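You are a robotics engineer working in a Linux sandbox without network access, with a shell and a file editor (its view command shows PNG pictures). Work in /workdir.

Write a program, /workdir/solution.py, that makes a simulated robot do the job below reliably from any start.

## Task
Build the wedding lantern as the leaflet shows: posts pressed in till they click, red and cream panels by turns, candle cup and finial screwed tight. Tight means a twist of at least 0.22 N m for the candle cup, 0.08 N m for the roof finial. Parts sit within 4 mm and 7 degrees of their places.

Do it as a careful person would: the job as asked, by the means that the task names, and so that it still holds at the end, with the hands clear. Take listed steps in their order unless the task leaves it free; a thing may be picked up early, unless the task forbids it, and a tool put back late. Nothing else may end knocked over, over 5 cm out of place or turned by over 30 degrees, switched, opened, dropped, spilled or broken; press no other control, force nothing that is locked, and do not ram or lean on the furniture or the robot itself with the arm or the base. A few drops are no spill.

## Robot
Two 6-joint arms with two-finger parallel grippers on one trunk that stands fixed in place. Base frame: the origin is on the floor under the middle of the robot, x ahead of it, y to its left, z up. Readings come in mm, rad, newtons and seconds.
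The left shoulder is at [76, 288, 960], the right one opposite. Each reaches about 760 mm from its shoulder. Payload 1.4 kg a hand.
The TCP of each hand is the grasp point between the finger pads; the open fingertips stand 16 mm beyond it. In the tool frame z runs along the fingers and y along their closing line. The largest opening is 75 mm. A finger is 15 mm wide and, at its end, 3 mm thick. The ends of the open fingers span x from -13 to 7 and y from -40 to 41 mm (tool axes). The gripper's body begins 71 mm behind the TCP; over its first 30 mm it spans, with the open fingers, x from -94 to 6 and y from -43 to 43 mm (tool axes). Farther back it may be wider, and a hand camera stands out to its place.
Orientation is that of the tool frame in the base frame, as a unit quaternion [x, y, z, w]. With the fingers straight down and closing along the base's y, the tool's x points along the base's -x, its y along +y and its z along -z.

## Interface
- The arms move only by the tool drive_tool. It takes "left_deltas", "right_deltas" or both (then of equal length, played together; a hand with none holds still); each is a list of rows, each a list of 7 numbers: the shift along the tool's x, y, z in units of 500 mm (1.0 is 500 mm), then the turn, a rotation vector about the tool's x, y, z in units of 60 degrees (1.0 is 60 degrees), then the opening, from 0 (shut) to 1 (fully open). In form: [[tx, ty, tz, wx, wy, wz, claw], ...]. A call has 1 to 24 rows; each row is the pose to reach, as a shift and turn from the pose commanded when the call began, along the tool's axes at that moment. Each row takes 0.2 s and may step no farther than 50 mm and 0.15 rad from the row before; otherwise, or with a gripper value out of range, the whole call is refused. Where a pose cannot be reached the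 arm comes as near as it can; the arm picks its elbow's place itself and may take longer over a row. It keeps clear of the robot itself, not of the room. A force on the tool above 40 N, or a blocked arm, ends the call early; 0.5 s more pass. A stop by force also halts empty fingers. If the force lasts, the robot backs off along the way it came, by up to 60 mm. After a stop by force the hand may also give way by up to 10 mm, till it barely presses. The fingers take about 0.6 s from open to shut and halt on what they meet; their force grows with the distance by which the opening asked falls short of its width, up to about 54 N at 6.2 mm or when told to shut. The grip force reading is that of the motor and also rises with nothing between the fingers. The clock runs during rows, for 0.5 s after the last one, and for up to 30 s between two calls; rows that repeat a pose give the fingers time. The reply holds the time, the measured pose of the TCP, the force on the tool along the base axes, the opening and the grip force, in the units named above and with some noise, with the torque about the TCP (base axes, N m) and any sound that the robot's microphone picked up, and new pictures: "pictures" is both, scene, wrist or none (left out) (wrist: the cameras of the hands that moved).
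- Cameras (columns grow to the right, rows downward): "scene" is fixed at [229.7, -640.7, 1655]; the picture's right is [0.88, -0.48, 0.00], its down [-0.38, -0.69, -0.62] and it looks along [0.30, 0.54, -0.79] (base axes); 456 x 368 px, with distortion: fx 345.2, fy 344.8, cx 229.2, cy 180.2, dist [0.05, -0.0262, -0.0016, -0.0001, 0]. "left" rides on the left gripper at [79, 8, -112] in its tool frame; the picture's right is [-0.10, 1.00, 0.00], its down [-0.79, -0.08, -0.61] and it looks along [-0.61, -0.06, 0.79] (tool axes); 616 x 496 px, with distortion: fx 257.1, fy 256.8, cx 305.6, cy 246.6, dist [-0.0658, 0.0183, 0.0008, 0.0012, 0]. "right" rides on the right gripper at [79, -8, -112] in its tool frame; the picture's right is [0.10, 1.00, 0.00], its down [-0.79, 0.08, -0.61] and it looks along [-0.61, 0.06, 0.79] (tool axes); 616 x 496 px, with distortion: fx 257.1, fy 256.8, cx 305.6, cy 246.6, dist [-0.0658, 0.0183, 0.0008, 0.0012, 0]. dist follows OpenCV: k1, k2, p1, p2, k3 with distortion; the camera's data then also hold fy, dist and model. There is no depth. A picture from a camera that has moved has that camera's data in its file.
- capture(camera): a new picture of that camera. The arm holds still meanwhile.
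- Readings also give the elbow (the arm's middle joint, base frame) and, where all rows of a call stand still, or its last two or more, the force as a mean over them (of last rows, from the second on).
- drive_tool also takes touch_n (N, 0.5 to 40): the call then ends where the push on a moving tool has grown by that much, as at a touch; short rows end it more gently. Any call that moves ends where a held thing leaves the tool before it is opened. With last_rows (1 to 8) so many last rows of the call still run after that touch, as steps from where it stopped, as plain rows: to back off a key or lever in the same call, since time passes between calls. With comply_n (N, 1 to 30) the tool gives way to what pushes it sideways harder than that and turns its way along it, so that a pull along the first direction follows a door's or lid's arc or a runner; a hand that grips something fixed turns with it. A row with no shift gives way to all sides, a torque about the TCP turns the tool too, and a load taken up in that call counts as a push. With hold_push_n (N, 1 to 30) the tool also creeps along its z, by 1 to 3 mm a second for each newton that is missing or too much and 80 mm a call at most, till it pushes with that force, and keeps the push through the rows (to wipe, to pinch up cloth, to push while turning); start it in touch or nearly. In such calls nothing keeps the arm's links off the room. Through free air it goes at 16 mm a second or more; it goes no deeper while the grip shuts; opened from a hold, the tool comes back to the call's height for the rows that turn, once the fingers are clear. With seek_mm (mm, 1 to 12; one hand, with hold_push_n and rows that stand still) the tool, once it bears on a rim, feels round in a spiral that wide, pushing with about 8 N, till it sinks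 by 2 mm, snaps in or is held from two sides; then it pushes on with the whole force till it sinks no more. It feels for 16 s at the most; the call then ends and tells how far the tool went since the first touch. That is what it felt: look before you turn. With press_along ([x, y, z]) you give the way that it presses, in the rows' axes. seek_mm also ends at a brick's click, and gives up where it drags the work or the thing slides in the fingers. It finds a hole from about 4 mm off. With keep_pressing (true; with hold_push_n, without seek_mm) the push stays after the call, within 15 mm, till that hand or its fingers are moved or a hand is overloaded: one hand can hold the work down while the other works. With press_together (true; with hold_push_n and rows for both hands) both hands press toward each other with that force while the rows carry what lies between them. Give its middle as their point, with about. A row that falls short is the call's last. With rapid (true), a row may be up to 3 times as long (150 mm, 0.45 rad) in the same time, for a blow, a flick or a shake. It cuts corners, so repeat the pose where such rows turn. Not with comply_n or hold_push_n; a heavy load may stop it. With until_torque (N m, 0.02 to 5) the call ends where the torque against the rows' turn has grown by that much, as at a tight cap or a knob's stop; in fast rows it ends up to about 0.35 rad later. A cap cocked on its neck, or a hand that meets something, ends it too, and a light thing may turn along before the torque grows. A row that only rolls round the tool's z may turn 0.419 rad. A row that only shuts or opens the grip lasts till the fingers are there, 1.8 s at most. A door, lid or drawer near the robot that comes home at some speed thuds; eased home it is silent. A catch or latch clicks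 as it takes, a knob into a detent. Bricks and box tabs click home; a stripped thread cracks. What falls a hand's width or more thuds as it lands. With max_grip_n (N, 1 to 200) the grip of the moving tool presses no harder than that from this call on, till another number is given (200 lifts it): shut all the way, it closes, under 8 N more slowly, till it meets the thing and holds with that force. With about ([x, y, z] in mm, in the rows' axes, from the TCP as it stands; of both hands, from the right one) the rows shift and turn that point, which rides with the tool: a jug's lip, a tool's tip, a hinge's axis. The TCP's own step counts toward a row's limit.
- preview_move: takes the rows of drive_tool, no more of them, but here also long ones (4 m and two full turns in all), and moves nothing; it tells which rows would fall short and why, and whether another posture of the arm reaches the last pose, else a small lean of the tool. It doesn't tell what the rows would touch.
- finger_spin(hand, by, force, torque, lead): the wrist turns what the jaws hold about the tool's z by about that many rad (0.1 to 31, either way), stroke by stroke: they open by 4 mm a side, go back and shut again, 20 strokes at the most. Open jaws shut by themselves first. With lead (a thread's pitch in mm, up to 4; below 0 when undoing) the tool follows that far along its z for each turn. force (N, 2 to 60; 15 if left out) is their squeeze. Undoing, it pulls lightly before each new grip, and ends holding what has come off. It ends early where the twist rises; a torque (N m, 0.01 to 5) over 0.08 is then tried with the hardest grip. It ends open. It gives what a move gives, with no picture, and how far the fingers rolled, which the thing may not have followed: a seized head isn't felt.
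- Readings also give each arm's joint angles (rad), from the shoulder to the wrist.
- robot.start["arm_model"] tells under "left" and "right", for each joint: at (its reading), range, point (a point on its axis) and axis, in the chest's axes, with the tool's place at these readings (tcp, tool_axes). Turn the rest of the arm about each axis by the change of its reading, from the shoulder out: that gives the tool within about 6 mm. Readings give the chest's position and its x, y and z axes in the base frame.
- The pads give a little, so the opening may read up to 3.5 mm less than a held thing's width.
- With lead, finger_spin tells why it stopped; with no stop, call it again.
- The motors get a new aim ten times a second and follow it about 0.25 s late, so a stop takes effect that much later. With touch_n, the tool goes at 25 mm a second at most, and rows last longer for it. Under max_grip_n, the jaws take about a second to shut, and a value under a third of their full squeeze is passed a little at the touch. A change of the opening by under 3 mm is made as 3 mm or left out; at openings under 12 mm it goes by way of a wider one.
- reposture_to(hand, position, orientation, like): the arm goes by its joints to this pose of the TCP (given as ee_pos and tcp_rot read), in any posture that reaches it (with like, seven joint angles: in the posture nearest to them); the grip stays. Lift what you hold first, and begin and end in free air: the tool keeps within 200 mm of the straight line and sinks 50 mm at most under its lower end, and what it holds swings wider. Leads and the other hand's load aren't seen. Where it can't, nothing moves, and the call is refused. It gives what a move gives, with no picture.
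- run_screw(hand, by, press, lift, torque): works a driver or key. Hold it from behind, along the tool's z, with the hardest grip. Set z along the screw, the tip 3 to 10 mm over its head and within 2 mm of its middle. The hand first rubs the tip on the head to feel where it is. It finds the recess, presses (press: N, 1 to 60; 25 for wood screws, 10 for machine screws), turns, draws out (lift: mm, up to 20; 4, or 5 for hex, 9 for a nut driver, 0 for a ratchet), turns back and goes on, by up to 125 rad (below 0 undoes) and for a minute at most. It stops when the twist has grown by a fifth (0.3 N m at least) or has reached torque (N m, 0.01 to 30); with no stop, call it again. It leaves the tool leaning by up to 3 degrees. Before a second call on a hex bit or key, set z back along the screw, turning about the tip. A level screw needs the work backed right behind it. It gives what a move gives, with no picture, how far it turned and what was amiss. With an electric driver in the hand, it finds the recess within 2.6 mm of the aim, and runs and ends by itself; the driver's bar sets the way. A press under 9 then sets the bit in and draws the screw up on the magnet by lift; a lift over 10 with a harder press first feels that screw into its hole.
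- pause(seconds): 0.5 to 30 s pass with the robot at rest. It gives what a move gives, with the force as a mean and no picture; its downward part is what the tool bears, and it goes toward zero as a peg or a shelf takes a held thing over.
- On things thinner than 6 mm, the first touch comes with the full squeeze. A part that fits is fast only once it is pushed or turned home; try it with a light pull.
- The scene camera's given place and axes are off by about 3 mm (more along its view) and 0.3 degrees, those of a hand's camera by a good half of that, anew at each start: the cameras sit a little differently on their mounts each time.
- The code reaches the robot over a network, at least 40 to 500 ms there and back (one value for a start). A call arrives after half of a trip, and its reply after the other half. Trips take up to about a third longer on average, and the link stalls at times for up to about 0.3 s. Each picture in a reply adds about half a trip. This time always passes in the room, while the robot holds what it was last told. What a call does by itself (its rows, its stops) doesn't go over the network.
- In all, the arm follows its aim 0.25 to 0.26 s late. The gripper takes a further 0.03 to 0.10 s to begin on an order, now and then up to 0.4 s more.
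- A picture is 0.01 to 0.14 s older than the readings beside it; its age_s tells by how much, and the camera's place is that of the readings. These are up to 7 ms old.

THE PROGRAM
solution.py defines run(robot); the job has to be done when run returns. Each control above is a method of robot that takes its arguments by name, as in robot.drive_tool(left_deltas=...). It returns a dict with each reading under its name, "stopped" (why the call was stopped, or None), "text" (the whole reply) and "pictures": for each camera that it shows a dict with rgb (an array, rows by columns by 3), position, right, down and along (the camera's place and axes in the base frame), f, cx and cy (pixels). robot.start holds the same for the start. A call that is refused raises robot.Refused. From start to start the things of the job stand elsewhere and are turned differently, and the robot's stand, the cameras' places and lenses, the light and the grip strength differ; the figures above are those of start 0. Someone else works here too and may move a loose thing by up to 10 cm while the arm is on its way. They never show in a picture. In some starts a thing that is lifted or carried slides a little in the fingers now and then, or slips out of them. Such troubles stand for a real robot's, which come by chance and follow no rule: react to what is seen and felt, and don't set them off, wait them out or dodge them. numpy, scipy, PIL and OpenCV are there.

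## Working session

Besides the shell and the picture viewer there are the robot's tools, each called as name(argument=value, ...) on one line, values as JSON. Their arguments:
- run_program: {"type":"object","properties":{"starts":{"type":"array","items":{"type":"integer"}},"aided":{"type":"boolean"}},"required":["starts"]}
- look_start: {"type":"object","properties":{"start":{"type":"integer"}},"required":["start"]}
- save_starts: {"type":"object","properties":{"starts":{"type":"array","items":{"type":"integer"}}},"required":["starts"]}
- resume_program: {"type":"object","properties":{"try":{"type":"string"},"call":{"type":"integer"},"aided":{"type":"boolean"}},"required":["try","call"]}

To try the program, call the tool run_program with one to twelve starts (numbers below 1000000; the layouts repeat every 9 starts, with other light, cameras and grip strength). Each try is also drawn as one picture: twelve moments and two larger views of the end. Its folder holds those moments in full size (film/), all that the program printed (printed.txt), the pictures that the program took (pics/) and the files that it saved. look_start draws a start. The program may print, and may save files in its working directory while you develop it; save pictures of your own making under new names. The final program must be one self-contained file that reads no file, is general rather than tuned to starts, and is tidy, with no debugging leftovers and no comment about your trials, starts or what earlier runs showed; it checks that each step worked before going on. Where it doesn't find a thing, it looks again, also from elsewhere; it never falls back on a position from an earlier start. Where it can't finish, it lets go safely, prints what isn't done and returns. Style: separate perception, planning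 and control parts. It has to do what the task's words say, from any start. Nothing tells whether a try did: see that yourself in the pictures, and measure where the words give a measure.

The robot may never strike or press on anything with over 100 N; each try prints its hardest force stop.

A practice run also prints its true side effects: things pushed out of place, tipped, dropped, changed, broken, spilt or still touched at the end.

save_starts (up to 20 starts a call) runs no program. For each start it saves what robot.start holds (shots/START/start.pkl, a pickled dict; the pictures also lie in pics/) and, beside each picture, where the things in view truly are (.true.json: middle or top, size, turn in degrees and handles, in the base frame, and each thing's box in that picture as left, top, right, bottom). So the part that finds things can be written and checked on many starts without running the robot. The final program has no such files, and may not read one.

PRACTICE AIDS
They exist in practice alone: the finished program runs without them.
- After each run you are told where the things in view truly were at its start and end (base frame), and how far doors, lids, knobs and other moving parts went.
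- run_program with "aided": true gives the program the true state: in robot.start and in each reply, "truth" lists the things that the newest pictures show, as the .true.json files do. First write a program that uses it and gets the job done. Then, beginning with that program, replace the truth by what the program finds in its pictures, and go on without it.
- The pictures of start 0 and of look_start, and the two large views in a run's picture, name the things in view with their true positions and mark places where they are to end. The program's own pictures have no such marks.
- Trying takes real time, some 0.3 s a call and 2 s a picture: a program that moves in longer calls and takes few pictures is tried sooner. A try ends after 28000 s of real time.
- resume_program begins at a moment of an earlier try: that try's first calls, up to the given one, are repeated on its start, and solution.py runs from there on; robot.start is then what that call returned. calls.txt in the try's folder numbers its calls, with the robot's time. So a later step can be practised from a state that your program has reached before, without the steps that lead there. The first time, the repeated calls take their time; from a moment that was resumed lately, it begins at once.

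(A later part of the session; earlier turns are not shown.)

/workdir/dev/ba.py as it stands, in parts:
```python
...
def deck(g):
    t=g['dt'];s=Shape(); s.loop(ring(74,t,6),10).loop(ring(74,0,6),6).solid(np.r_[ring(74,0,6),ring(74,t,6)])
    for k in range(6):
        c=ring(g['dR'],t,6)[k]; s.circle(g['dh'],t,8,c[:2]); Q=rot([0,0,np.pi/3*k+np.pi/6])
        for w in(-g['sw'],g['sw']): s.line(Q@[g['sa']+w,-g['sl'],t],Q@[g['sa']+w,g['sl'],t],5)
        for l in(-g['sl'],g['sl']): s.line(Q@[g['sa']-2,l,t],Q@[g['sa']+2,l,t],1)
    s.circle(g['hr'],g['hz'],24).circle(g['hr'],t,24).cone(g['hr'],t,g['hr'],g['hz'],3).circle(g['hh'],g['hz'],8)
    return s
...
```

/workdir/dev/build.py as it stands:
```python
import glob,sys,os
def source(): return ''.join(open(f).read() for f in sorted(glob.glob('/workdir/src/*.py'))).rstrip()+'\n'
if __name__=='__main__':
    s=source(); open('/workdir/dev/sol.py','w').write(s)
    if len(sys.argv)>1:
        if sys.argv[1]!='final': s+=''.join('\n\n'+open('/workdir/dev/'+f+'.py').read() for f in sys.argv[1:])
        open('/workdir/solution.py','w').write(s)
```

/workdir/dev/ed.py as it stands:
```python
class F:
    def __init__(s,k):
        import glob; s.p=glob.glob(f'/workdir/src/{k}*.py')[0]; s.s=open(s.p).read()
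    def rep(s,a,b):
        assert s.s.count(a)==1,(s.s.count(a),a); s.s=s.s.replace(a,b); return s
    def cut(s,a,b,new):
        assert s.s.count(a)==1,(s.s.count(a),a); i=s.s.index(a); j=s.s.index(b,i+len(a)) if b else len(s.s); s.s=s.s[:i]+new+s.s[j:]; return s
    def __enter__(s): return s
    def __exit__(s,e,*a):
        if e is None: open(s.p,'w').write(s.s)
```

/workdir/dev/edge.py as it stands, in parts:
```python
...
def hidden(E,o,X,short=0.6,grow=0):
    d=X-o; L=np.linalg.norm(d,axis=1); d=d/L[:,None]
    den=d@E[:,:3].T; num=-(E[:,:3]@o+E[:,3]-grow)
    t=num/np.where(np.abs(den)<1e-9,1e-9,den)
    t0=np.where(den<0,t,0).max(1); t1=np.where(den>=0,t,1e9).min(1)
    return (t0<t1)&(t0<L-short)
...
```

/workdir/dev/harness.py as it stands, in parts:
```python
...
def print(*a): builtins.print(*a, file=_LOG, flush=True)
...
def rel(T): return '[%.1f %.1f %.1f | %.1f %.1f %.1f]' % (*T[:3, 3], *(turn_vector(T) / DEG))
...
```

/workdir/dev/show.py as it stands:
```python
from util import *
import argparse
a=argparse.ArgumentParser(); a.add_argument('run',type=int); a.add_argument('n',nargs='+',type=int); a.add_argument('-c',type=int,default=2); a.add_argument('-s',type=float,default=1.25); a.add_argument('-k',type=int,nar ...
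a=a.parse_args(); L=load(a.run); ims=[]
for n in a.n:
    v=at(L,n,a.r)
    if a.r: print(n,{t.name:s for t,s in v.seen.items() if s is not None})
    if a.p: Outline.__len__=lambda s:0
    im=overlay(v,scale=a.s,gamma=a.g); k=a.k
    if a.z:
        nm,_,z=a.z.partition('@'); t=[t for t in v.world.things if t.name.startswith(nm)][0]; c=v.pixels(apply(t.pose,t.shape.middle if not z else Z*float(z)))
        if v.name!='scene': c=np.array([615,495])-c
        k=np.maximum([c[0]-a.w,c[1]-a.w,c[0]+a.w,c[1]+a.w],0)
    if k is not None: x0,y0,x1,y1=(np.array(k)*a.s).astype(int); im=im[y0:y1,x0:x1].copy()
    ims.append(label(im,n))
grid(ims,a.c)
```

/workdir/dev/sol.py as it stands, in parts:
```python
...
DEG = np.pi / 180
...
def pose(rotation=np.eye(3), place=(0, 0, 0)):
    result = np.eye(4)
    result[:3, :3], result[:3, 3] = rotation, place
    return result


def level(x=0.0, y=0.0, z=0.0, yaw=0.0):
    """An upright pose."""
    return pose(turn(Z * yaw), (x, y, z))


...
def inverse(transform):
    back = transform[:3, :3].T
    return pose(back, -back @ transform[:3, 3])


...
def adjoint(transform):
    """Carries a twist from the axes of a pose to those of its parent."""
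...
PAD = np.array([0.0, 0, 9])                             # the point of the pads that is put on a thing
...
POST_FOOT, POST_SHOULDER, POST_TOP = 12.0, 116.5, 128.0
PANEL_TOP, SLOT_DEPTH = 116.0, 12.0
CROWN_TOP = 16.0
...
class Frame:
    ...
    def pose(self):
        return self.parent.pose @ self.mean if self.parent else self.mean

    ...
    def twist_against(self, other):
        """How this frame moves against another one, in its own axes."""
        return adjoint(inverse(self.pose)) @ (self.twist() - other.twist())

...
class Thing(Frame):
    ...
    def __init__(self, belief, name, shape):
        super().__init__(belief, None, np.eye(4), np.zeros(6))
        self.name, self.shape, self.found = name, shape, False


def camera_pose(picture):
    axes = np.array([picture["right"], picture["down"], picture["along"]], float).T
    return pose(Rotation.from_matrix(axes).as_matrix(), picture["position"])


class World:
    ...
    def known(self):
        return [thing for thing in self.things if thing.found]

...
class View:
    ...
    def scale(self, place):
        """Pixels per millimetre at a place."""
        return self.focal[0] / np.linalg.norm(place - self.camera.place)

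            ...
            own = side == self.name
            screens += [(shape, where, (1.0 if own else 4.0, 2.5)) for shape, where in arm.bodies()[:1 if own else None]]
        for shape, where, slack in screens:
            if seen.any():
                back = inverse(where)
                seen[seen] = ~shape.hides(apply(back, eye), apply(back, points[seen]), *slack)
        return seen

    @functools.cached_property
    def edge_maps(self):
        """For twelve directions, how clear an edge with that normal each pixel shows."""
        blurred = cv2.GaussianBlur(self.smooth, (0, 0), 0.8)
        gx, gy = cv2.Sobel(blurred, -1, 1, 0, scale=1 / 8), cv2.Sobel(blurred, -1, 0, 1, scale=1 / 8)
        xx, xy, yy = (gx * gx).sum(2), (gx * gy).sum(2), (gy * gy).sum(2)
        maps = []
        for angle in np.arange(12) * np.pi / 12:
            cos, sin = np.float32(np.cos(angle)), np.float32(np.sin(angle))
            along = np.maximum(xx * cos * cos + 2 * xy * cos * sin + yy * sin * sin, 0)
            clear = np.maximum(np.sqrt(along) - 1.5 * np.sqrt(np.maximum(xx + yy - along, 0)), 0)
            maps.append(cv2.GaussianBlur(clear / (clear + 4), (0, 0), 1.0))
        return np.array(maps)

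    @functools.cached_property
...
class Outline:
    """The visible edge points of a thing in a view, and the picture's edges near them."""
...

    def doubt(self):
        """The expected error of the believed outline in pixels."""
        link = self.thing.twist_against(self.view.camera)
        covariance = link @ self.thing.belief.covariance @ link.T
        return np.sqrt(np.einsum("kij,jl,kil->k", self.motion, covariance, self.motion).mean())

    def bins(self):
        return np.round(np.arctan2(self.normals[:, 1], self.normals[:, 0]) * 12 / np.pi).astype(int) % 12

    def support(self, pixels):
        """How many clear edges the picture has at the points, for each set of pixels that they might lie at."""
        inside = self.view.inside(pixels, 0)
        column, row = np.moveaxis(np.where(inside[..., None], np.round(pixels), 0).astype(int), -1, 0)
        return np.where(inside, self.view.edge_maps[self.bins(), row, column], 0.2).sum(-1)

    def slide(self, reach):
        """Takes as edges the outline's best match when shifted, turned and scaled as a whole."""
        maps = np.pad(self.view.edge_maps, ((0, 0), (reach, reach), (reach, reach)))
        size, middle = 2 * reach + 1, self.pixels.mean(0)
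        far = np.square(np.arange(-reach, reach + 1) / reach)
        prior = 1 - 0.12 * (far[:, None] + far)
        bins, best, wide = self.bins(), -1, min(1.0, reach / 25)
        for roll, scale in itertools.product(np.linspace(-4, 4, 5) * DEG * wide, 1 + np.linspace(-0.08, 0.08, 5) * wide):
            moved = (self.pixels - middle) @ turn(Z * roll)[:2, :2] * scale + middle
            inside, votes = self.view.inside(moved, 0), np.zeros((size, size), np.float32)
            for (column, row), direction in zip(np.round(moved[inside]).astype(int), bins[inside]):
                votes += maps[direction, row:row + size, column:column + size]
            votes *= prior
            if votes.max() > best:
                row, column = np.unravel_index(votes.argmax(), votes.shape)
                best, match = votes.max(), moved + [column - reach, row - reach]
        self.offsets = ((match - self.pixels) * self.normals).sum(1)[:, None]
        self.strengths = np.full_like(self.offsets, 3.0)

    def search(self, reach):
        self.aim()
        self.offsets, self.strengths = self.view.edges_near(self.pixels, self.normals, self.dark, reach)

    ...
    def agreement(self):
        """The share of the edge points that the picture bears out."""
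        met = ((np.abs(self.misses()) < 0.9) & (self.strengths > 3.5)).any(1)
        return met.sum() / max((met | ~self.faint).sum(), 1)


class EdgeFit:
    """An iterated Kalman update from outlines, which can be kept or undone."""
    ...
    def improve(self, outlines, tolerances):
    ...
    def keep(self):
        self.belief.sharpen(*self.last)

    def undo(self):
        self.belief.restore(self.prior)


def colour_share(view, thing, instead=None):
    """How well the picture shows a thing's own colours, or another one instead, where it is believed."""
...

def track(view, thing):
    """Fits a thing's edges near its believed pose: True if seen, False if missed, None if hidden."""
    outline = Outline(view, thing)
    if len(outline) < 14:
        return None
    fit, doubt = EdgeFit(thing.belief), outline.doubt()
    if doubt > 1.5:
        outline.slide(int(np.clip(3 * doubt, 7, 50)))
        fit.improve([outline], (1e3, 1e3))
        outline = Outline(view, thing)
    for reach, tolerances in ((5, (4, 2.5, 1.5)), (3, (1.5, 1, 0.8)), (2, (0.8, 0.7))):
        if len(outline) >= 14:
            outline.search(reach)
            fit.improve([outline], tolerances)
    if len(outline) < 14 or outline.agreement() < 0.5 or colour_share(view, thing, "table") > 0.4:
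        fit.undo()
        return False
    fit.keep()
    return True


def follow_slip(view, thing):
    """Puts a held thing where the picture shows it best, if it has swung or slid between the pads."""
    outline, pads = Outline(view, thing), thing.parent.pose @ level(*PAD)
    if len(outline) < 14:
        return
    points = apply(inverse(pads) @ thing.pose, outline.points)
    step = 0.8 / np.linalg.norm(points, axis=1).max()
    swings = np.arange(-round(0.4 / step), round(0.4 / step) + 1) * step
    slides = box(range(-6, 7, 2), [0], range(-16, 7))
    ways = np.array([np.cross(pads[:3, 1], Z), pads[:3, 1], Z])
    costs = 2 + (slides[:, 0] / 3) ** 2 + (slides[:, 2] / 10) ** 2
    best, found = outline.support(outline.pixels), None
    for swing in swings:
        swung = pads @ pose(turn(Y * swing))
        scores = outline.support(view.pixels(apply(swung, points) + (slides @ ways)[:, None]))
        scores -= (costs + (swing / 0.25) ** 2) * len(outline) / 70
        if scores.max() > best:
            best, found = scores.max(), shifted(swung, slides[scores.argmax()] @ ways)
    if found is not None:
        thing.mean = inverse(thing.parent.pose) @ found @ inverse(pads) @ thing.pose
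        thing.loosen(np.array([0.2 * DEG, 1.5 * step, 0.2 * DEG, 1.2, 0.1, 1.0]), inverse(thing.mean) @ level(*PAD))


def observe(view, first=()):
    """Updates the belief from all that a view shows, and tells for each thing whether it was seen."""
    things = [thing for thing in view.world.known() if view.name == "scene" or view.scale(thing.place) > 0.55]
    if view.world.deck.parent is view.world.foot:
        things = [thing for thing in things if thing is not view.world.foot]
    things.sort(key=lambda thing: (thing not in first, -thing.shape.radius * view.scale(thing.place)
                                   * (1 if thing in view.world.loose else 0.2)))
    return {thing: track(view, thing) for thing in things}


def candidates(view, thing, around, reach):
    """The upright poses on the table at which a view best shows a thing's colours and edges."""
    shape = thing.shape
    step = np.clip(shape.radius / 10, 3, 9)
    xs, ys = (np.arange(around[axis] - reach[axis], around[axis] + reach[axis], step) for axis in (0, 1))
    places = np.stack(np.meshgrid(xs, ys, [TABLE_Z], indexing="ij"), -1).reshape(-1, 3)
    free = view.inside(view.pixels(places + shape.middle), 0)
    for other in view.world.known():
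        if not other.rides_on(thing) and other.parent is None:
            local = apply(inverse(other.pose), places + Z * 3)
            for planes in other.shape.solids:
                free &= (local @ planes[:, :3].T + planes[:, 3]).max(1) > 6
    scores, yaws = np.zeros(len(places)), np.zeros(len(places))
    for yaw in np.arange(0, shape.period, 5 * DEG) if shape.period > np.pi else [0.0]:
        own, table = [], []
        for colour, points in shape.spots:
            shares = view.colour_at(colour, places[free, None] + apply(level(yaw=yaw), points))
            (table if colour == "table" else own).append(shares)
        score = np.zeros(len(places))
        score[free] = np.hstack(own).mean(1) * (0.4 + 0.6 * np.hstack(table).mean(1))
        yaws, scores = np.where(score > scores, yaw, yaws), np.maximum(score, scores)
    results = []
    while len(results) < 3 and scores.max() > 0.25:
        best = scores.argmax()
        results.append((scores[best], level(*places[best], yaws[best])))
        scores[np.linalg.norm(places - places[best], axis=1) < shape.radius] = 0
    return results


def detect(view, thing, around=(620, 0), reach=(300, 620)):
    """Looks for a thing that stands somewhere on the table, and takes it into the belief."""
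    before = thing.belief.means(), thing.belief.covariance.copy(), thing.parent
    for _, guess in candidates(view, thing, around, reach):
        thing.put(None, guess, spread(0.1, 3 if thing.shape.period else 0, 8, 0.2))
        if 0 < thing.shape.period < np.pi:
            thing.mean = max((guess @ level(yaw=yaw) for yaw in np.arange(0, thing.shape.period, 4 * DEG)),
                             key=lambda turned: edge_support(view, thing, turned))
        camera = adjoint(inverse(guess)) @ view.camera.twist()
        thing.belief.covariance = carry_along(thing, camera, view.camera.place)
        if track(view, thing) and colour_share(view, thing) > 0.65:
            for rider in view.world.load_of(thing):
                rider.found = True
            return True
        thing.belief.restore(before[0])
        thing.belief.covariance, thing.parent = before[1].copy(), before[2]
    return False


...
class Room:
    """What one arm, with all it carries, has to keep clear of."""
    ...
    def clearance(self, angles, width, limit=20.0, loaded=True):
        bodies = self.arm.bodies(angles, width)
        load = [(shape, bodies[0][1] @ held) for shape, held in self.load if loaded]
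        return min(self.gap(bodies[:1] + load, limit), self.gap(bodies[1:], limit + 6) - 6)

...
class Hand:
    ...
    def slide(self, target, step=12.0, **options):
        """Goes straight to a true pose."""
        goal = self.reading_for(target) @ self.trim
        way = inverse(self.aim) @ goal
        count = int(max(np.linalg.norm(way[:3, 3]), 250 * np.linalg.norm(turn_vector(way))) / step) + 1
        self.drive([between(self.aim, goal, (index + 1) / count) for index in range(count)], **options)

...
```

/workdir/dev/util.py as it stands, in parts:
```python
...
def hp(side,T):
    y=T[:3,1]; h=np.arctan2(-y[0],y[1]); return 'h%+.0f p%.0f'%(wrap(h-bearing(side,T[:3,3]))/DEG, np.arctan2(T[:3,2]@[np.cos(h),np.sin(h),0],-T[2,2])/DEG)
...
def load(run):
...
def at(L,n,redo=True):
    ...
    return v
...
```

resume_program(try="019_start0", call=497, aided=true)

```text
start 0: the program ran to its end; ended at 996 s after 195 calls; force stops 0; side effects: none; picture: runs/020_start0/film.png
truly, at the start (base frame, mm): lantern deck middle [533.0, 154.0, 756.0], turned -98.0 degrees; battery candle middle [460.0, -56.0, 768.0], turned -119.0 degrees; wedding panel middle [477.0, -225.0, 803.0], turned -90.0 degrees; blossom panel middle [476.0, -387.0, 803.0], turned -90.0 degrees; wedding panel middle [477.0, -279.0, 803.0], turned -90.0 degrees; blossom panel middle [476.0, -441.0, 803.0], turned -90.0 degrees; wedding panel middle [476.0, -333.0, 803.0], turned -90.0 degrees; blossom panel middle [475.0, -495.0, 803.0], turned -90.0 degrees; lantern crown middle [661.0, 361.0, 748.0], turned -98.0 degrees; lantern roof middle [696.0, 180.0, 772.0], turned -96.0 degrees; candle cup middle [493.0, 36.0, 754.0], turned -108.0 degrees; lantern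 post middle [548.0, -226.0, 818.0], turned -90.0 degrees; lantern post middle [548.0, -280.0, 818.0], turned -90.0 degrees; lantern post middle [547.0, -334.0, 818.0], turned -90.0 degrees; lantern post middle [547.0, -388.0, 818.0], turned -90.0 degrees; lantern post middle [547.0, -442.0, 818.0], turned -90.0 degrees
truly, at the end (base frame, mm): lantern deck middle [504.0, -76.0, 786.0], turned -95.0 degrees; battery candle middle [505.0, -76.0, 846.0], turned -120.0 degrees; wedding panel middle [534.0, -35.0, 833.0], turned -125.0 degrees; blossom panel middle [483.0, -29.0, 845.0], turned -63.0 degrees; wedding panel middle [454.0, -71.0, 833.0], turned -5.0 degrees; blossom panel middle [475.0, -117.0, 833.0], turned -125.0 degrees; wedding panel middle [525.0, -122.0, 833.0], turned -65.0 degrees; blossom panel middle [554.0, -81.0, 833.0], turned -5.0 degrees; lantern crown middle [661.0, 361.0, 748.0], turned -98.0 degrees; lantern roof middle [696.0, 180.0, 772.0], turned -96.0 degrees; candle cup middle [504.0, -76.0, 817.0], turned -111.0 degrees; lantern post middle [557.0, -52.0, 841.0], turned -56.0 degrees; lantern post middle [510.0, -18.0, 841.0], turned -55.0 degrees; lantern post middle [552.0, -110.0, 841.0], turned -65.0 degrees; lantern post middle [457.0, -43.0, 841.0], turned -45.0 degrees; lantern post middle [499.0, -134.0, 841.0], turned -45.0 degrees
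```

```bash
cd /workdir/dev; cat ../runs/020_start0/log.txt | cut -c1-150 | head -70
```

```text
PANEL 0 0
  look #501 right red panel 1 True n50 a0.90 d[ 1.7 -0.7  1.1] seen 14 missed [] 0.4s
  look #503 right red panel 1 True n50 a0.94 d[-0.1  0.4 -0.3] seen 13 missed [] 0.4s
  look #509 right red panel 1 True n48 a0.90 d[ 0.8 -0.7 -0. ] seen 11 missed [] 0.3s
  look #511 right deck True n56 a0.73 d[ 8.2 -3.1  2.8] red panel 1 True n48 a0.90 d[-0. -0.  0.] seen 10 missed ['roof', 'candle', 'post 4', 'post 6'
     miss 6.75 [-1.3 8.5 2.3 | -0.7 0.6 -179.9] slack 0.54
  look #513 right deck True n61 a0.90 d[ 2.3 -3.6 -0.6] red panel 1 True n48 a0.88 d[-0. -0.  0.] seen 12 missed ['candle', 'post 6'] 0.4s
     miss 4.08 [1.5 4.8 0.3 | 0.1 0.1 -180.0] slack 0.32
  look #515 right deck True n60 a0.90 d[-0.  -0.9 -0. ] red panel 1 True n48 a0.92 d[-0.  0.  0.] seen 8 missed ['candle', 'post 4', 'post 2', 'post 6
     miss 0.68 [-0.8 0.6 -2.8 | 0.5 -0.1 179.8] slack 0.25
  look #517 right deck True n57 a0.77 d[-6.   2.7 -1. ] red panel 1 True n29 a0.90 d[ 0. -0.  0.] seen 11 missed ['post 4', 'red panel 2'] 0.4s
     miss 9.63 [11.2 -6.9 2.6 | -3.2 1.2 179.5] slack 0.08
  look #519 right deck True n64 a0.95 d[-0.4  0.7 -0.7] red panel 1 None n6 a0.83 d[ 0. -0. -0.] seen 13 missed ['post 4'] 0.4s
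     miss 1.86 [-3.1 0.4 1.4 | -0.4 1.3 -179.9] slack -0.06
  look #521 right deck True n64 a0.89 d[-0.2  0.9  0.1] red panel 1 None n6 a0.83 d[ 0. -0. -0.] seen 14 missed [] 0.3s
     miss 2.84 [-2.6 0.1 0.3 | -0.4 1.5 -179.9] slack -0.03
  look #523 right deck True n64 a0.92 d[-0.8  0.5  0. ] red panel 1 None n6 a0.83 d[ 0. -0. -0.] seen 14 missed [] 0.4s
     miss 1.60 [-2.5 -1.0 0.1 | -0.4 -0.0 -179.6] slack -0.26
  look #525 right deck True n66 a0.86 d[ 0.2 -0.1 -0.2] red panel 1 None n6 a0.83 d[ 0. -0. -0.] seen 13 missed [] 0.4s
     miss 0.39 [-0.7 -0.6 1.0 | -0.2 0.1 -179.9] slack -0.18
  look #527 right deck True n79 a0.90 d[-0.3 -0.2  0.4] red panel 1 None n0 a0.00 d[ 0. -0. -0.] seen 13 missed [] 0.4s
     offset [-0.2 -0.7 4.4 | 0.1 -0.3 180.0] [2.7 3.3 0.4]
  look #529 right deck True n80 a0.93 d[-0.4  0.  -0.1] red panel 1 None n0 a0.00 d[ 0. -0. -0.] seen 13 missed [] 0.4s
     offset [0.1 -0.8 1.9 | -0.1 -0.2 179.9] [-3.5 -1.8 -1.3]
  look #532 right deck True n67 a0.90 d[-1.5  1.  -0.5] red panel 1 None n9 a0.56 d[-1.8  1.2 -0.7] seen 12 missed ['post 5'] 0.4s
     placed [0.0 0.0 1.9 | 0.0 0.0 179.9]
[('wedding panel', [533.0, -35.0, 833.0], -125.0, 0)]
== checkpoint panel0 call 532 t 712.8 762.7
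PANEL 1 2
  look #534 right red panel 2 True n50 a0.86 d[-0.1 -1.   0.7] seen 15 missed [] 0.4s
  look #536 right red panel 2 True n50 a0.96 d[-0.  -0.1 -0.4] seen 14 missed [] 0.3s
  look #542 right red panel 2 True n48 a0.92 d[ 0.1  0.4 -0.1] seen 11 missed [] 0.3s
  look #544 right deck True n103 a0.91 d[-0.8  1.3  0. ] red panel 2 True n48 a0.90 d[ 0. -0.  0.] seen 12 missed [] 0.3s
     miss 2.27 [-2.4 0.1 4.5 | 0.6 0.4 179.7] slack -0.14
  look #546 right deck True n109 a0.91 d[ 0.4 -0.1  0.2] red panel 2 True n48 a0.85 d[-0. -0.  0.] seen 12 missed [] 0.4s
     miss 1.23 [-0.0 1.8 0.0 | -0.4 -0.3 179.7] slack -0.24
  look #548 right deck True n108 a0.94 d[-0.6  0.8  0.1] red panel 2 True n48 a0.92 d[-0. -0.  0.] seen 12 missed [] 0.3s
     miss 0.86 [0.2 1.3 -1.3 | 0.5 0.0 -179.8] slack -0.23
  look #550 right deck True n113 a0.94 d[-0.6 -0.3 -0.6] red panel 2 None n12 a0.67 d[-0. -0.  0.] seen 11 missed [] 0.4s
     miss 1.00 [-0.7 -1.4 1.3 | 0.3 0.5 179.8] slack -0.04
  look #552 right deck True n113 a0.94 d[-0.5  1.1 -0.1] red panel 2 None n11 a0.64 d[ 0. -0.  0.] seen 11 missed [] 0.4s
     miss 0.09 [0.1 -0.2 0.3 | 0.4 -0.2 -180.0] slack 0.00
  look #554 right deck True n109 a0.94 d[-0.3 -0.3 -0.3] red panel 2 None n5 a0.40 d[ 0. -0.  0.] seen 10 missed [] 0.3s
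     offset [0.3 -0.1 6.2 | 0.4 -0.2 -179.9] [ 0.2 -0.5  0.5]
  look #556 right deck True n109 a0.94 d[-0.3 -0.3 -0.3] red panel 2 None n3 a0.67 d[ 0. -0.  0.] seen 10 missed [] 0.3s
     offset [0.3 -0.1 3.1 | 0.3 -0.3 -179.9] [ 0.1 -0.1  0.5]
  look #559 right deck True n115 a0.94 d[-0.7  0.6  0.4] red panel 2 True n19 a0.95 d[-1.  -0.5 -0.7] seen 12 missed [] 0.4s
     placed [0.2 1.0 1.9 | 0.1 2.6 179.9]
[('wedding panel', [534.0, -35.0, 833.0], -125.0, 0), ('wedding panel', [454.0, -71.0, 833.0], -5.0, 0)]
== checkpoint panel1 call 559 t 712.8 803.0
PANEL 2 4
  look #561 right red panel 3 True n50 a0.98 d[ 0.4 -2.8  0.5] seen 12 missed [] 0.4s
  look #563 right red panel 3 True n50 a0.96 d[-0.3 -0.1 -0.5] seen 9 missed [] 0.3s
  look #568 right red panel 3 True n49 a0.90 d[0.8 0.1 0.2] seen 13 missed [] 0.3s
  look #570 right deck True n104 a0.94 d[-1.3  1.3 -0.5] red panel 3 True n49 a0.82 d[ 0. -0.  0.] seen 14 missed [] 0.4s
     miss 2.54 [1.8 1.2 5.5 | 0.4 0.2 -0.2] slack -0.21
  look #572 right deck True n102 a0.90 d[ 0.  -0.1  0.1] red panel 3 True n49 a0.92 d[ 0. -0.  0.] seen 13 missed [] 0.4s
     miss 0.38 [0.3 -0.3 0.8 | 0.0 0.5 -0.2] slack -0.25
  look #574 right deck True n102 a0.93 d[-0.6  2.4  0.4] red panel 3 None n10 a0.90 d[-0. -0.  0.] seen 12 missed [] 0.4s
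     miss 2.35 [1.8 -1.4 -2.2 | -0.3 0.2 -0.0] slack -0.26
  look #576 right deck True n103 a0.89 d[0.  0.1 0.1] red panel 3 None n10 a0.80 d[-0. -0.  0.] seen 12 missed [] 0.3s
     miss 0.36 [0.4 0.1 -0.8 | 0.0 0.4 0.1] slack -0.26
  look #578 right deck True n104 a0.90 d[-0.2 -0.3 -0.1] red panel 3 None n5 a1.00 d[-0. -0.  0.] seen 12 missed [] 0.3s
     offset [0.3 0.5 7.0 | 0.2 0.4 0.1] [1.1 0.5 0.1]
  look #580 right deck True n104 a0.92 d[-0.3 -0.4 -0.4] red panel 3 None n4 a0.75 d[-0. -0.  0.] seen 12 missed [] 0.3s
     offset [0.3 0.4 4.2 | 0.2 0.4 0.1] [1.8 0.6 0.5]
  look #583 right deck True n102 a0.93 d[-0.5 -0.6  0.2] red panel 3 True n21 a0.81 d[-0.7 -0.5 -0.1] seen 13 missed [] 0.3s
     placed [-0.1 -0.2 3.9 | 0.3 0.4 -0.2]
[('wedding panel', [534.0, -35.0, 833.0], -125.0, 0), ('wedding panel', [454.0, -71.0, 833.0], -5.0, 0), ('wedding panel', [525.0, -122.0, 833.0], -65
== checkpoint panel2 call 583 t 712.8 838.5
```

```bash
cd /workdir/dev; cat ../runs/020_start0/log.txt | cut -c1-130 | sed -n '71,112p' | sed 's/ red panel.*seen/ seen/'; python3 show.py 20 511 515 517 525 529 552 -s 1.2 -k 100 130 516 496 -c 3
```

```text
PANEL 3 1
  look #585 right cream panel 1 True n50 a0.96 d[ 0.7 -2.6  0.6] seen 8 missed [] 0.3s
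  look #587 right cream panel 1 True n50 a0.94 d[-0.4 -0.5 -0.8] seen 7 missed [] 0.2s
  look #593 right cream panel 1 True n51 a0.88 d[ 0.8  0.5 -0.6] seen 13 missed ['red panel 3'] 0.4s
  look #595 right deck True n51 a0.86 d[-0.3  0.5  0.6] cream panel 1 True n51 a0.73 d[-0.  0. -0.] seen 13 missed ['red panel 3']
     miss 1.49 [-1.4 1.2 2.5 | 0.4 -0.3 179.7] slack -0.08
  look #597 right deck True n50 a0.82 d[-0.2  0.4 -0.2] cream panel 1 True n51 a0.78 d[0.  0.1 0. ] seen 12 missed ['red panel 2',
     miss 1.17 [-1.3 0.5 -0.7 | 0.3 -0.2 179.7] slack -0.15
  look #599 right deck True n54 a0.94 d[-0.1 -0.1  0. ] cream panel 1 True n14 a0.50 d[-0.  0. -0.] seen 13 missed [] 0.4s
     miss 2.06 [3.5 -1.9 -0.5 | 1.2 -0.5 -179.8] slack -0.04
  look #601 right deck True n54 a0.87 d[-0.1 -0.4  0.2] cream panel 1 True n14 a0.50 d[-0.  0.  0.] seen 13 missed [] 0.3s
     miss 1.73 [2.6 -2.1 -0.3 | 0.9 -0.7 -179.9] slack -0.08
  look #603 right deck True n53 a0.91 d[-0.2  0.5 -0.6] cream panel 1 True n15 a0.53 d[-0.  0.  0.] seen 12 missed ['red panel 2']
     miss 1.76 [2.4 -2.1 1.5 | 0.9 -0.5 -179.9] slack 0.01
  look #605 right deck True n53 a0.92 d[ 0.2 -0.3  0.2] cream panel 1 True n14 a0.57 d[-0.  0.  0.] seen 12 missed ['red panel 2']
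     miss 1.53 [1.9 -2.1 1.0 | 0.8 -0.6 -179.9] slack 0.00
  look #607 right deck True n54 a0.91 d[-0.1 -0.5 -0.1] cream panel 1 True n15 a0.53 d[-0.  0.  0.] seen 13 missed [] 0.4s
     miss 1.27 [1.3 -2.0 1.0 | 0.5 -0.5 -179.9] slack -0.08
  look #609 right deck True n55 a0.91 d[-0.4  0.4 -0. ] cream panel 1 True n15 a0.67 d[-0. -0.  0.] seen 14 missed [] 0.3s
     miss 1.18 [1.0 -1.9 0.3 | 0.5 -0.3 -179.9] slack -0.03
  look #611 right deck True n56 a0.86 d[ 0.1 -0.1 -0. ] cream panel 1 True n14 a0.57 d[-0.  0.  0.] seen 14 missed [] 0.4s
     miss 1.15 [1.0 -1.9 0.1 | 0.6 -0.5 -179.9] slack -0.01
  look #613 right deck True n56 a0.88 d[-0.1 -0.1 -0.2] cream panel 1 True n15 a0.60 d[-0. -0.  0.] seen 12 missed ['red panel 2']
     miss 1.07 [0.9 -1.9 0.2 | -0.5 0.3 179.8] slack -0.03
  look #615 right deck True n57 a0.86 d[0.  0.  0.1] cream panel 1 True n15 a0.60 d[-0. -0.  0.] seen 13 missed [] 0.3s
     miss 0.99 [0.9 -1.8 0.4 | -0.5 0.2 179.8] slack -0.02
  look #618 right deck True n58 a0.86 d[-0.5  0.3 -0.5] cream panel 1 None n12 a0.50 d[-0. -0.  0.] seen 12 missed ['red panel 1']
     offset [-1.6 -1.8 8.5 | -0.1 -0.8 -180.0] [1.7 2.2 2.8]
  look #620 right deck True n58 a0.86 d[-0.4 -0.1 -0.4] cream panel 1 None n10 a0.20 d[-0. -0.  0.] seen 12 missed ['post 2'] 0.4s
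     offset [-1.8 -1.7 5.3 | -0.2 -0.8 -180.0] [3.7 3.8 5.8]
  look #623 right deck True n66 a0.85 d[-1.4  2.  -0.4] cream panel 1 True n22 a0.77 d[-2.1  2.3 -0.3] seen 13 missed ['red panel 
     placed [0.6 0.3 5.2 | -1.5 -1.4 -179.4]
[('wedding panel', [534.0, -35.0, 833.0], -125.0, 0), ('blossom panel', [483.0, -29.0, 845.0], -63.0, 3), ('wedding panel', [454.0
== checkpoint panel3 call 623 t 712.8 894.9
PANEL 4 3
  look #625 right cream panel 2 True n50 a0.92 d[-0.9 -3.4 -0.1] seen 5 missed [] 0.2s
  look #627 right cream panel 2 True n50 a0.92 d[ 0.1 -0.7 -0.6] seen 5 missed [] 0.2s
  look #633 right cream panel 2 True n48 a0.96 d[ 0.4 -0.4  0.2] seen 13 missed ['cream panel 1'] 0.4s
  look #635 right deck True n46 a0.98 d[-0.6  0.1 -0.5] cream panel 2 True n48 a0.88 d[-0.  0.  0.] seen 13 missed ['cream panel 1
     miss 1.89 [-0.6 0.8 6.0 | 0.3 0.3 0.1] slack -0.24
  look #637 right deck True n46 a0.89 d[ 0.1 -0.1 -0.3] cream panel 2 True n48 a0.90 d[0. 0. 0.] seen 13 missed ['cream panel 1'] 
     miss 0.21 [0.0 0.4 0.5 | 0.2 0.1 0.1] slack -0.25
```

View /workdir/view/a.png

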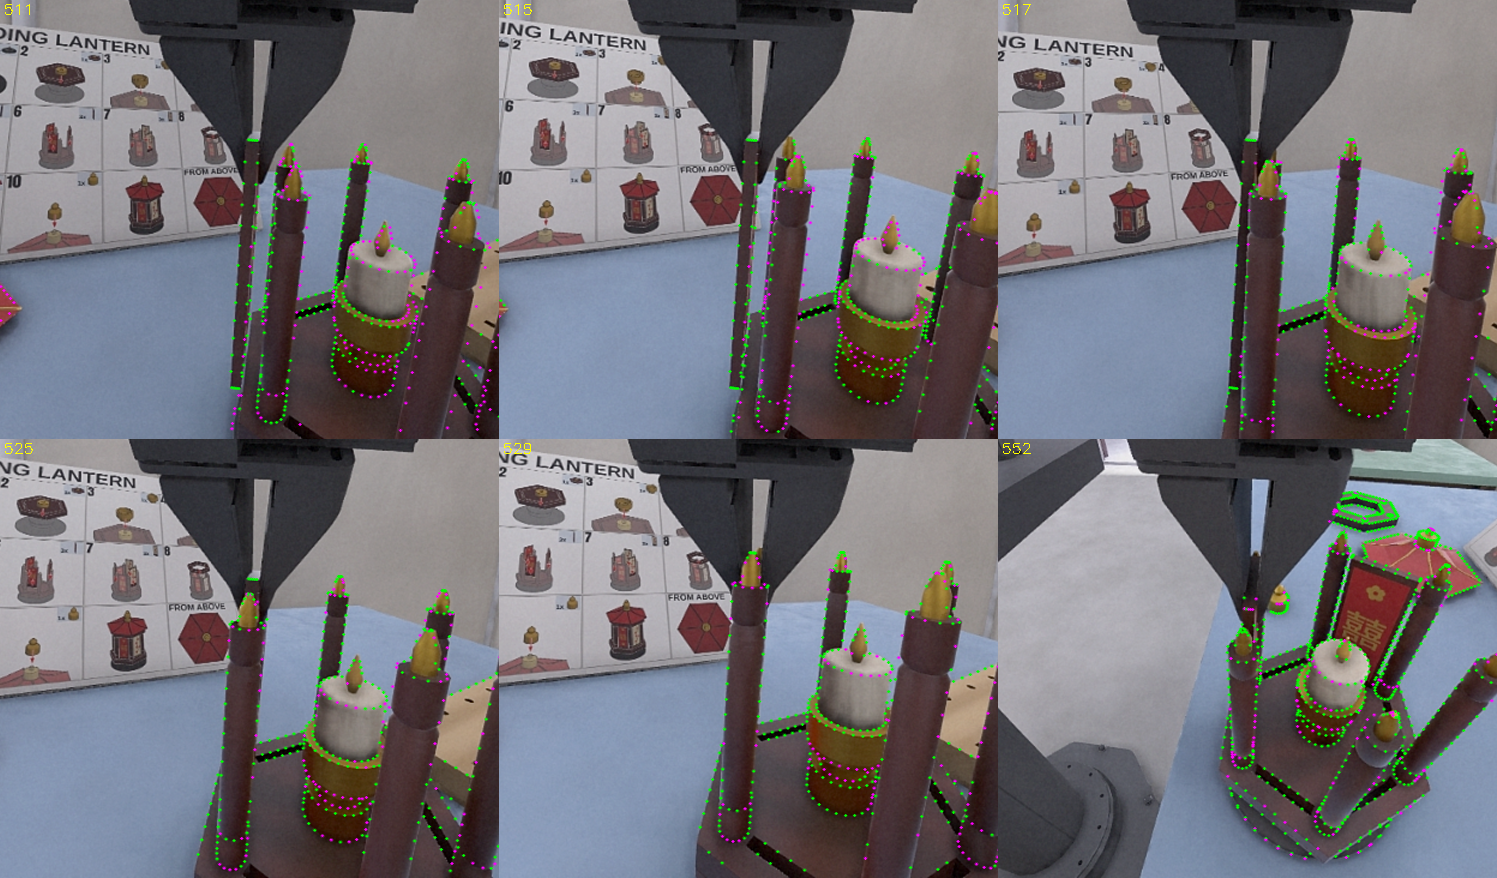

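```bash
cd /workdir/dev; python3 show.py 20 593 597 599 615 620 623 -s 1.6 -k 200 170 440 496 -c 6 -g .6; python3 - <<'E'
from util import *
L=load(20)
for n in (503,525,552,576,587,593,597,599,615,620,639):
    if n not in L['by']: continue
    v=at(L,n,False); w=v.world; a=w.arms['right']; p=[p for p in w.panels if p.parent is a]
    if p: print(n,hp('right',a.pose),rel(inverse(p[0].pose)@a.pose@level(*PAD)),a.angles/DEG,'gap %.1f'%Room(w,'right',p).clearance(a.angles,5,8,False),[(t['centre'],t['yaw'],t['tilt']) for t in L['by'][n]['truth'] if t['name']=='blossom panel' and t['centre'][1]>-200])
E
```

```text
525 h-64 p44 [-0.1 5.3 101.7 | -101.5 100.9 41.6] [ 38.94  53.13  48.77  59.77 131.67  66.91] gap 8.0 []
552 h+55 p15 [-0.0 0.1 102.4 | -119.7 119.2 15.5] [ 30.4   37.97  69.44  60.79  77.3  -54.75] gap 8.0 []
576 h+4 p19 [-0.0 -0.3 102.4 | -117.2 116.3 20.4] [21.28 40.69 66.12 50.38 87.77 -4.92] gap 8.0 []
593 h-11 p20 [-0.0 1.5 109.4 | -118.3 118.0 17.5] [36.53 48.48 50.54 57.66 93.61  9.7 ] gap 8.0 [([489.0, 2.0, 858.0], -65.0, 0)]
597 h-10 p17 [-0.1 1.5 109.4 | -118.4 118.0 17.4] [35.51 47.72 50.88 61.68 92.64  9.13] gap 8.0 [([475.0, -16.0, 860.0], -65.0, 4)]
599 h-8 p17 [-0.1 1.6 109.4 | -118.4 118.0 17.4] [33.33 46.28 54.21 59.11 91.24  6.93] gap 8.0 [([483.0, -28.0, 857.0], -65.0, 4)]
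615 h-8 p17 [-0.0 1.6 109.2 | -118.3 118.1 17.4] [33.26 46.66 53.44 59.84 91.89  7.22] gap 8.0 [([484.0, -30.0, 858.0], -65.0, 4)]
620 h-8 p17 [-0.0 1.6 109.2 | -118.3 118.1 17.4] [33.25 45.85 57.49 56.39 92.26  6.78] gap 7.0 [([485.0, -32.0, 847.0], -65.0, 3)]
639 h-59 p15 [0.0 -0.3 102.2 | -119.5 119.3 15.6] [ 24.83  37.42  70.38  61.47 102.07  58.  ] gap 8.0 [([483.0, -29.0, 845.0], -63.0, 3), ([476.0, -118.0, 850.0], -125.0, 1)]
```

View /workdir/view/a.png

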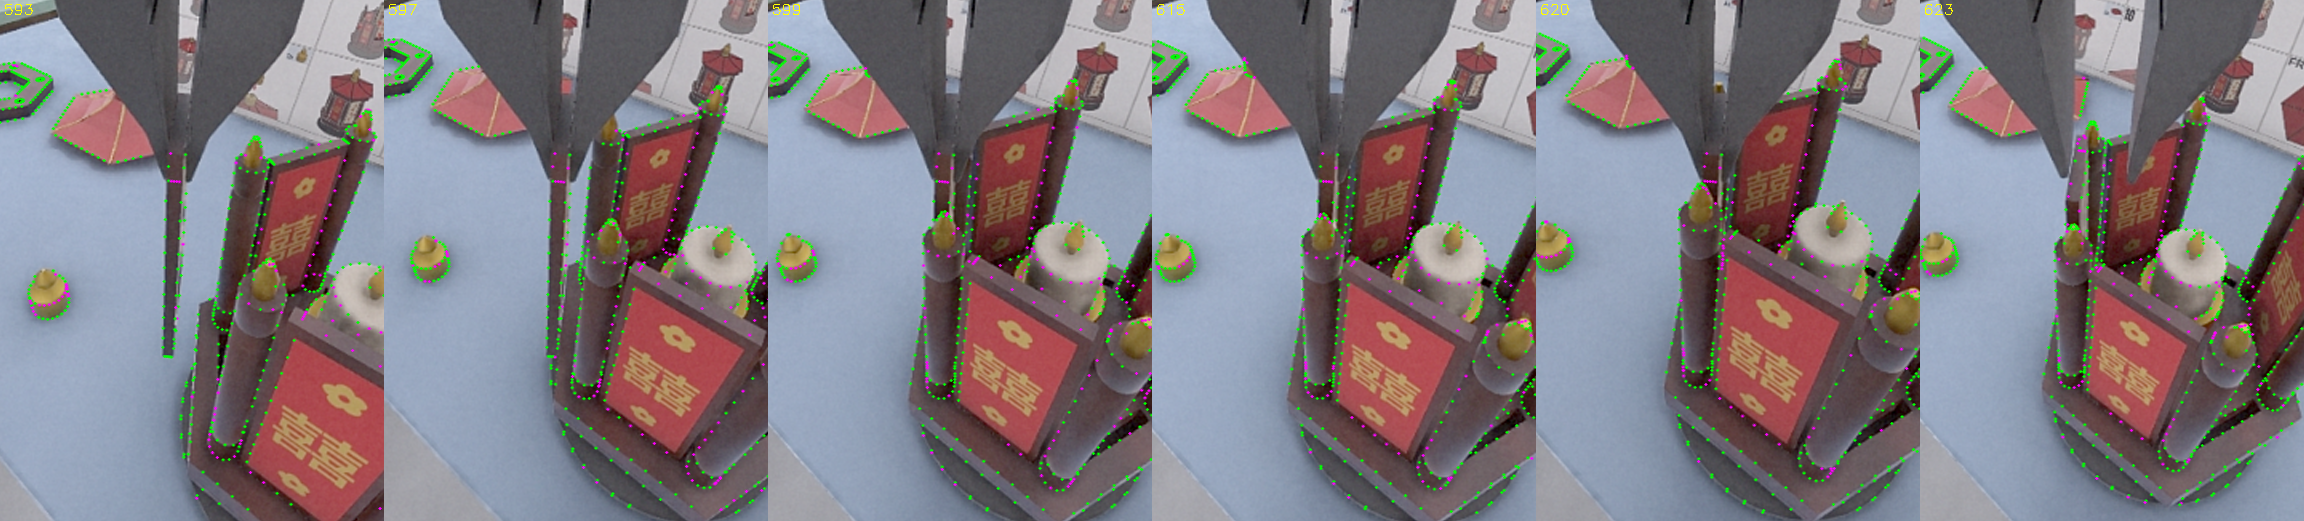

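```bash
cd /workdir/dev; cp sol.py sol_old.py; python3 - <<'E'
from ed import F
with F('b') as f:
    f.rep("PANEL_TOP, SLOT_DEPTH = 116.0, 12.0","PANEL_TOP, SLOT_DEPTH = 116.0, 13.0")
with F('c') as f:
    f.rep('''        self.name, self.shape, self.found = name, shape, False
''','''        self.name, self.shape, self.found = name, shape, False

    @property
    def root(self):
        """The lowest thing of those that this one stands on."""
        return self.parent.root if isinstance(self.parent, Thing) else self
''')
with F('d') as f:
    f.cut("    def doubt(self):","    def bins(self):","")
    f.cut("    def slide(self, reach):","    def search(","")
    f.rep('''    def support(self, pixels):
        """How many clear edges the picture has at the points, for each set of pixels that they might lie at."""
        inside = self.view.inside(pixels, 0)
        column, row = np.moveaxis(np.where(inside[..., None], np.round(pixels), 0).astype(int), -1, 0)
        return np.where(inside, self.view.edge_maps[self.bins(), row, column], 0.2).sum(-1)
''','''    def support(self, pixels):
        return self.view.support(pixels, self.bins())
''')
    f.rep('''    @functools.cached_property
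    def tones(self):''','''    def support(self, pixels, bins):
        """How many clear edges of these directions the picture has, for each set of pixels."""
        _, height, width = self.edge_maps.shape
        column = np.clip(pixels[..., 0] + 0.5, 0, width - 1).astype(np.int32)
        row = np.clip(pixels[..., 1] + 0.5, 0, height - 1).astype(np.int32)
        return self.edge_maps.ravel()[(bins * height + row) * width + column].sum(-1)

    @functools.cached_property
    def tones(self):''')
    f.rep('''        return np.array(maps)
''','''        return np.pad(np.array(maps)[:, 1:-1, 1:-1], ((0, 0), (1, 1), (1, 1)), constant_values=0.15)
''')
    f.cut("def track(view, thing):","def follow_slip",'''def match_coarsely(outlines):
    """Takes as edges the outlines' best match when moved as one, by sampling what the belief allows."""
    view, first = outlines[0].view, outlines[0].thing
    link = first.twist_against(view.camera)
    root = np.linalg.cholesky(link @ first.belief.covariance @ link.T + 1e-12 * np.eye(6))
    motions = [outline.motion @ adjoint(inverse(outline.thing.pose) @ first.pose) @ root for outline in outlines]
    every = sum(map(len, outlines)) // 250 + 1
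    motion = np.vstack(motions)[::every].astype(np.float32)
    pixels = np.vstack([outline.pixels for outline in outlines])[::every].astype(np.float32)
    bins = np.concatenate([outline.bins() for outline in outlines])[::every]
    _, sizes, ways = np.linalg.svd(motion.reshape(-1, 6) / np.sqrt(len(motion)), full_matrices=False)
    if np.linalg.norm(sizes) < 1:
        return False
    random = np.random.default_rng(0)
    count = int(np.clip(40 * np.prod(np.maximum(sizes, 1)), 1500, 30000))
    samples = np.r_[np.zeros((1, 6)), random.normal(size=(count, 6)) * np.where(sizes > 1, 1.5, 0.5)]
    for scatter in (1.6, 0.8, 0.4, 0):
        moves = ((samples @ ways).astype(np.float32) @ motion.reshape(-1, 6).T).reshape(len(samples), -1, 2)
        scores = view.support(pixels + moves, bins) * (1 - 0.008 * (samples ** 2).sum(1))
        best = samples[np.argsort(-scores)[:40]]
        samples = np.r_[best, np.repeat(best, 25, 0) + random.normal(size=(1000, 6)) * scatter / np.maximum(sizes, 1.5)]
    for outline, own in zip(outlines, motions):
        outline.offsets = (own @ (best[0] @ ways) * outline.normals).sum(1)[:, None]
        outline.strengths = np.full_like(outline.offsets, 3.0)
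    return True


def track(view, things):
    """Fits the edges of things that stand on one another: True for the seen, False for the missed, None for the hidden."""
    def visible():
        outlines = [Outline(view, thing) for thing in things]
        outlines = [outline for outline in outlines if len(outline) >= 10]
        return outlines if sum(map(len, outlines)) >= 14 else []

    fit, outlines, seen = EdgeFit(view.world.belief), visible(), dict.fromkeys(things)
    if outlines and match_coarsely(outlines):
        fit.improve(outlines, (1e3, 1e3))
        outlines = visible()
    for reach, tolerances in ((4, (3, 2, 1.5)), (3, (1.5, 1, 0.8)), (2, (0.8,))) if outlines else ():
        for outline in outlines:
            outline.search(reach)
        fit.improve(outlines, tolerances)
    for outline in outlines:
        seen[outline.thing] = bool(outline.agreement() >= 0.5 and colour_share(view, outline.thing, "table") < 0.4)
    good = [outline for outline in outlines if seen[outline.thing]]
    if sum(map(len, good)) <= sum(map(len, outlines)) / 2:
        fit.undo()
        return {thing: verdict and False for thing, verdict in seen.items()}
    fit.improve(good, (0.7,))
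    fit.keep()
    return seen


''')
    f.cut("def observe(view, first=()):","def candidates",'''def observe(view, first=()):
    """Updates the belief from all that a view shows, and tells for each thing whether it was seen."""
    world, groups, seen = view.world, {}, {}
    things = [thing for thing in world.known() if view.name == "scene" or view.scale(thing.root.place) > 0.55]
    things.sort(key=lambda thing: (thing not in first, -thing.root.shape.radius * view.scale(thing.root.place)))
    for thing in things:
        if not (thing is world.foot and world.deck.parent is thing):
            groups.setdefault(thing.root, []).append(thing)
    for group in groups.values():
        seen.update(track(view, group))
    return seen


''')
    f.rep('''        if track(view, thing) and colour_share(view, thing) > 0.65:''','''        if track(view, [thing])[thing] and colour_share(view, thing) > 0.65:''')
E
python3 build.py; cat > t.py <<'E'
from util import *
import sys
for run in map(int,sys.argv[1:]):
  L=load(run); rows=[]
  for l in L['looks']:
    if 'after' not in l: continue
    n=l['n']; v=at(L,n,False); w=v.world; old={t:inverse(v.camera.pose)@t.pose for t in w.known()}
    def agree():
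        a=b=0
        for t in w.known():
            o=Outline(v,t)
            if len(o)>9 and (v.name=='scene' or v.scale(t.place)>.55): o.search(2); a+=o.agreement()*len(o); b+=len(o)
        return a/max(b,1)
    a0=agree(); t0=time.time(); v=at(L,n,True); dt=time.time()-t0; a1=agree()
    d=max([np.linalg.norm((inverse(v.camera.pose)@t.pose-old[t])[:3,3]) for t in v.first]+[0]); rows.append((a0,a1,dt))
    if abs(a1-a0)>.06 or d>1.5: print(run,n,'%.2f -> %.2f'%(a0,a1),'d %.1f'%d,[t.name for t,s in v.seen.items() if s is False])
  print(run,len(rows),np.mean(rows,0))
E
python3 t.py 20 19 8 6
```

```text
20 511 0.62 -> 0.69 d 1.0 ['post 6', 'roof']
20 515 0.66 -> 0.77 d 1.3 ['post 6']
20 517 0.72 -> 0.78 d 0.3 ['post 4']
20 559 0.87 -> 0.87 d 1.6 []
20 593 0.77 -> 0.76 d 9.1 ['red panel 2', 'red panel 3']
20 679 0.59 -> 0.61 d 1.5 ['post 3', 'red panel 3', 'cream panel 1']
20 80 [0.81 0.81 0.33]
19 399 0.90 -> 0.90 d 5.5 []
19 40 [0.91 0.91 0.27]
8 33 0.82 -> 0.87 d 1.7 []
8 36 0.58 -> 0.85 d 1.3 []Traceback (most recent call last):
  File "/workdir/dev/t.py", line 14, in <module>
    a0=agree(); t0=time.time(); v=at(L,n,True); dt=time.time()-t0; a1=agree()
                                  ~~^^^^^^^^^^
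  File "/workdir/dev/util.py", line 48, in at
    if redo: v.seen=observe(v,v.first)
                    ~~~~~~~^^^^^^^^^^^
  File "/workdir/dev/sol.py", line 1017, in observe
    seen.update(track(view, group))
                ~~~~~^^^^^^^^^^^^^
  File "/workdir/dev/sol.py", line 967, in track
    if outlines and match_coarsely(outlines):
                    ~~~~~~~~~~~~~~^^^^^^^^^^
  File "/workdir/dev/sol.py", line 936, in match_coarsely
    root = np.linalg.cholesky(link @ first.belief.covariance @ link.T + 1e-12 * np.eye(6))
    r = gufunc(a, signature=signature)
    raise LinAlgError("Matrix is not positive definite")
numpy.linalg.LinAlgError: Matrix is not positive definite
```

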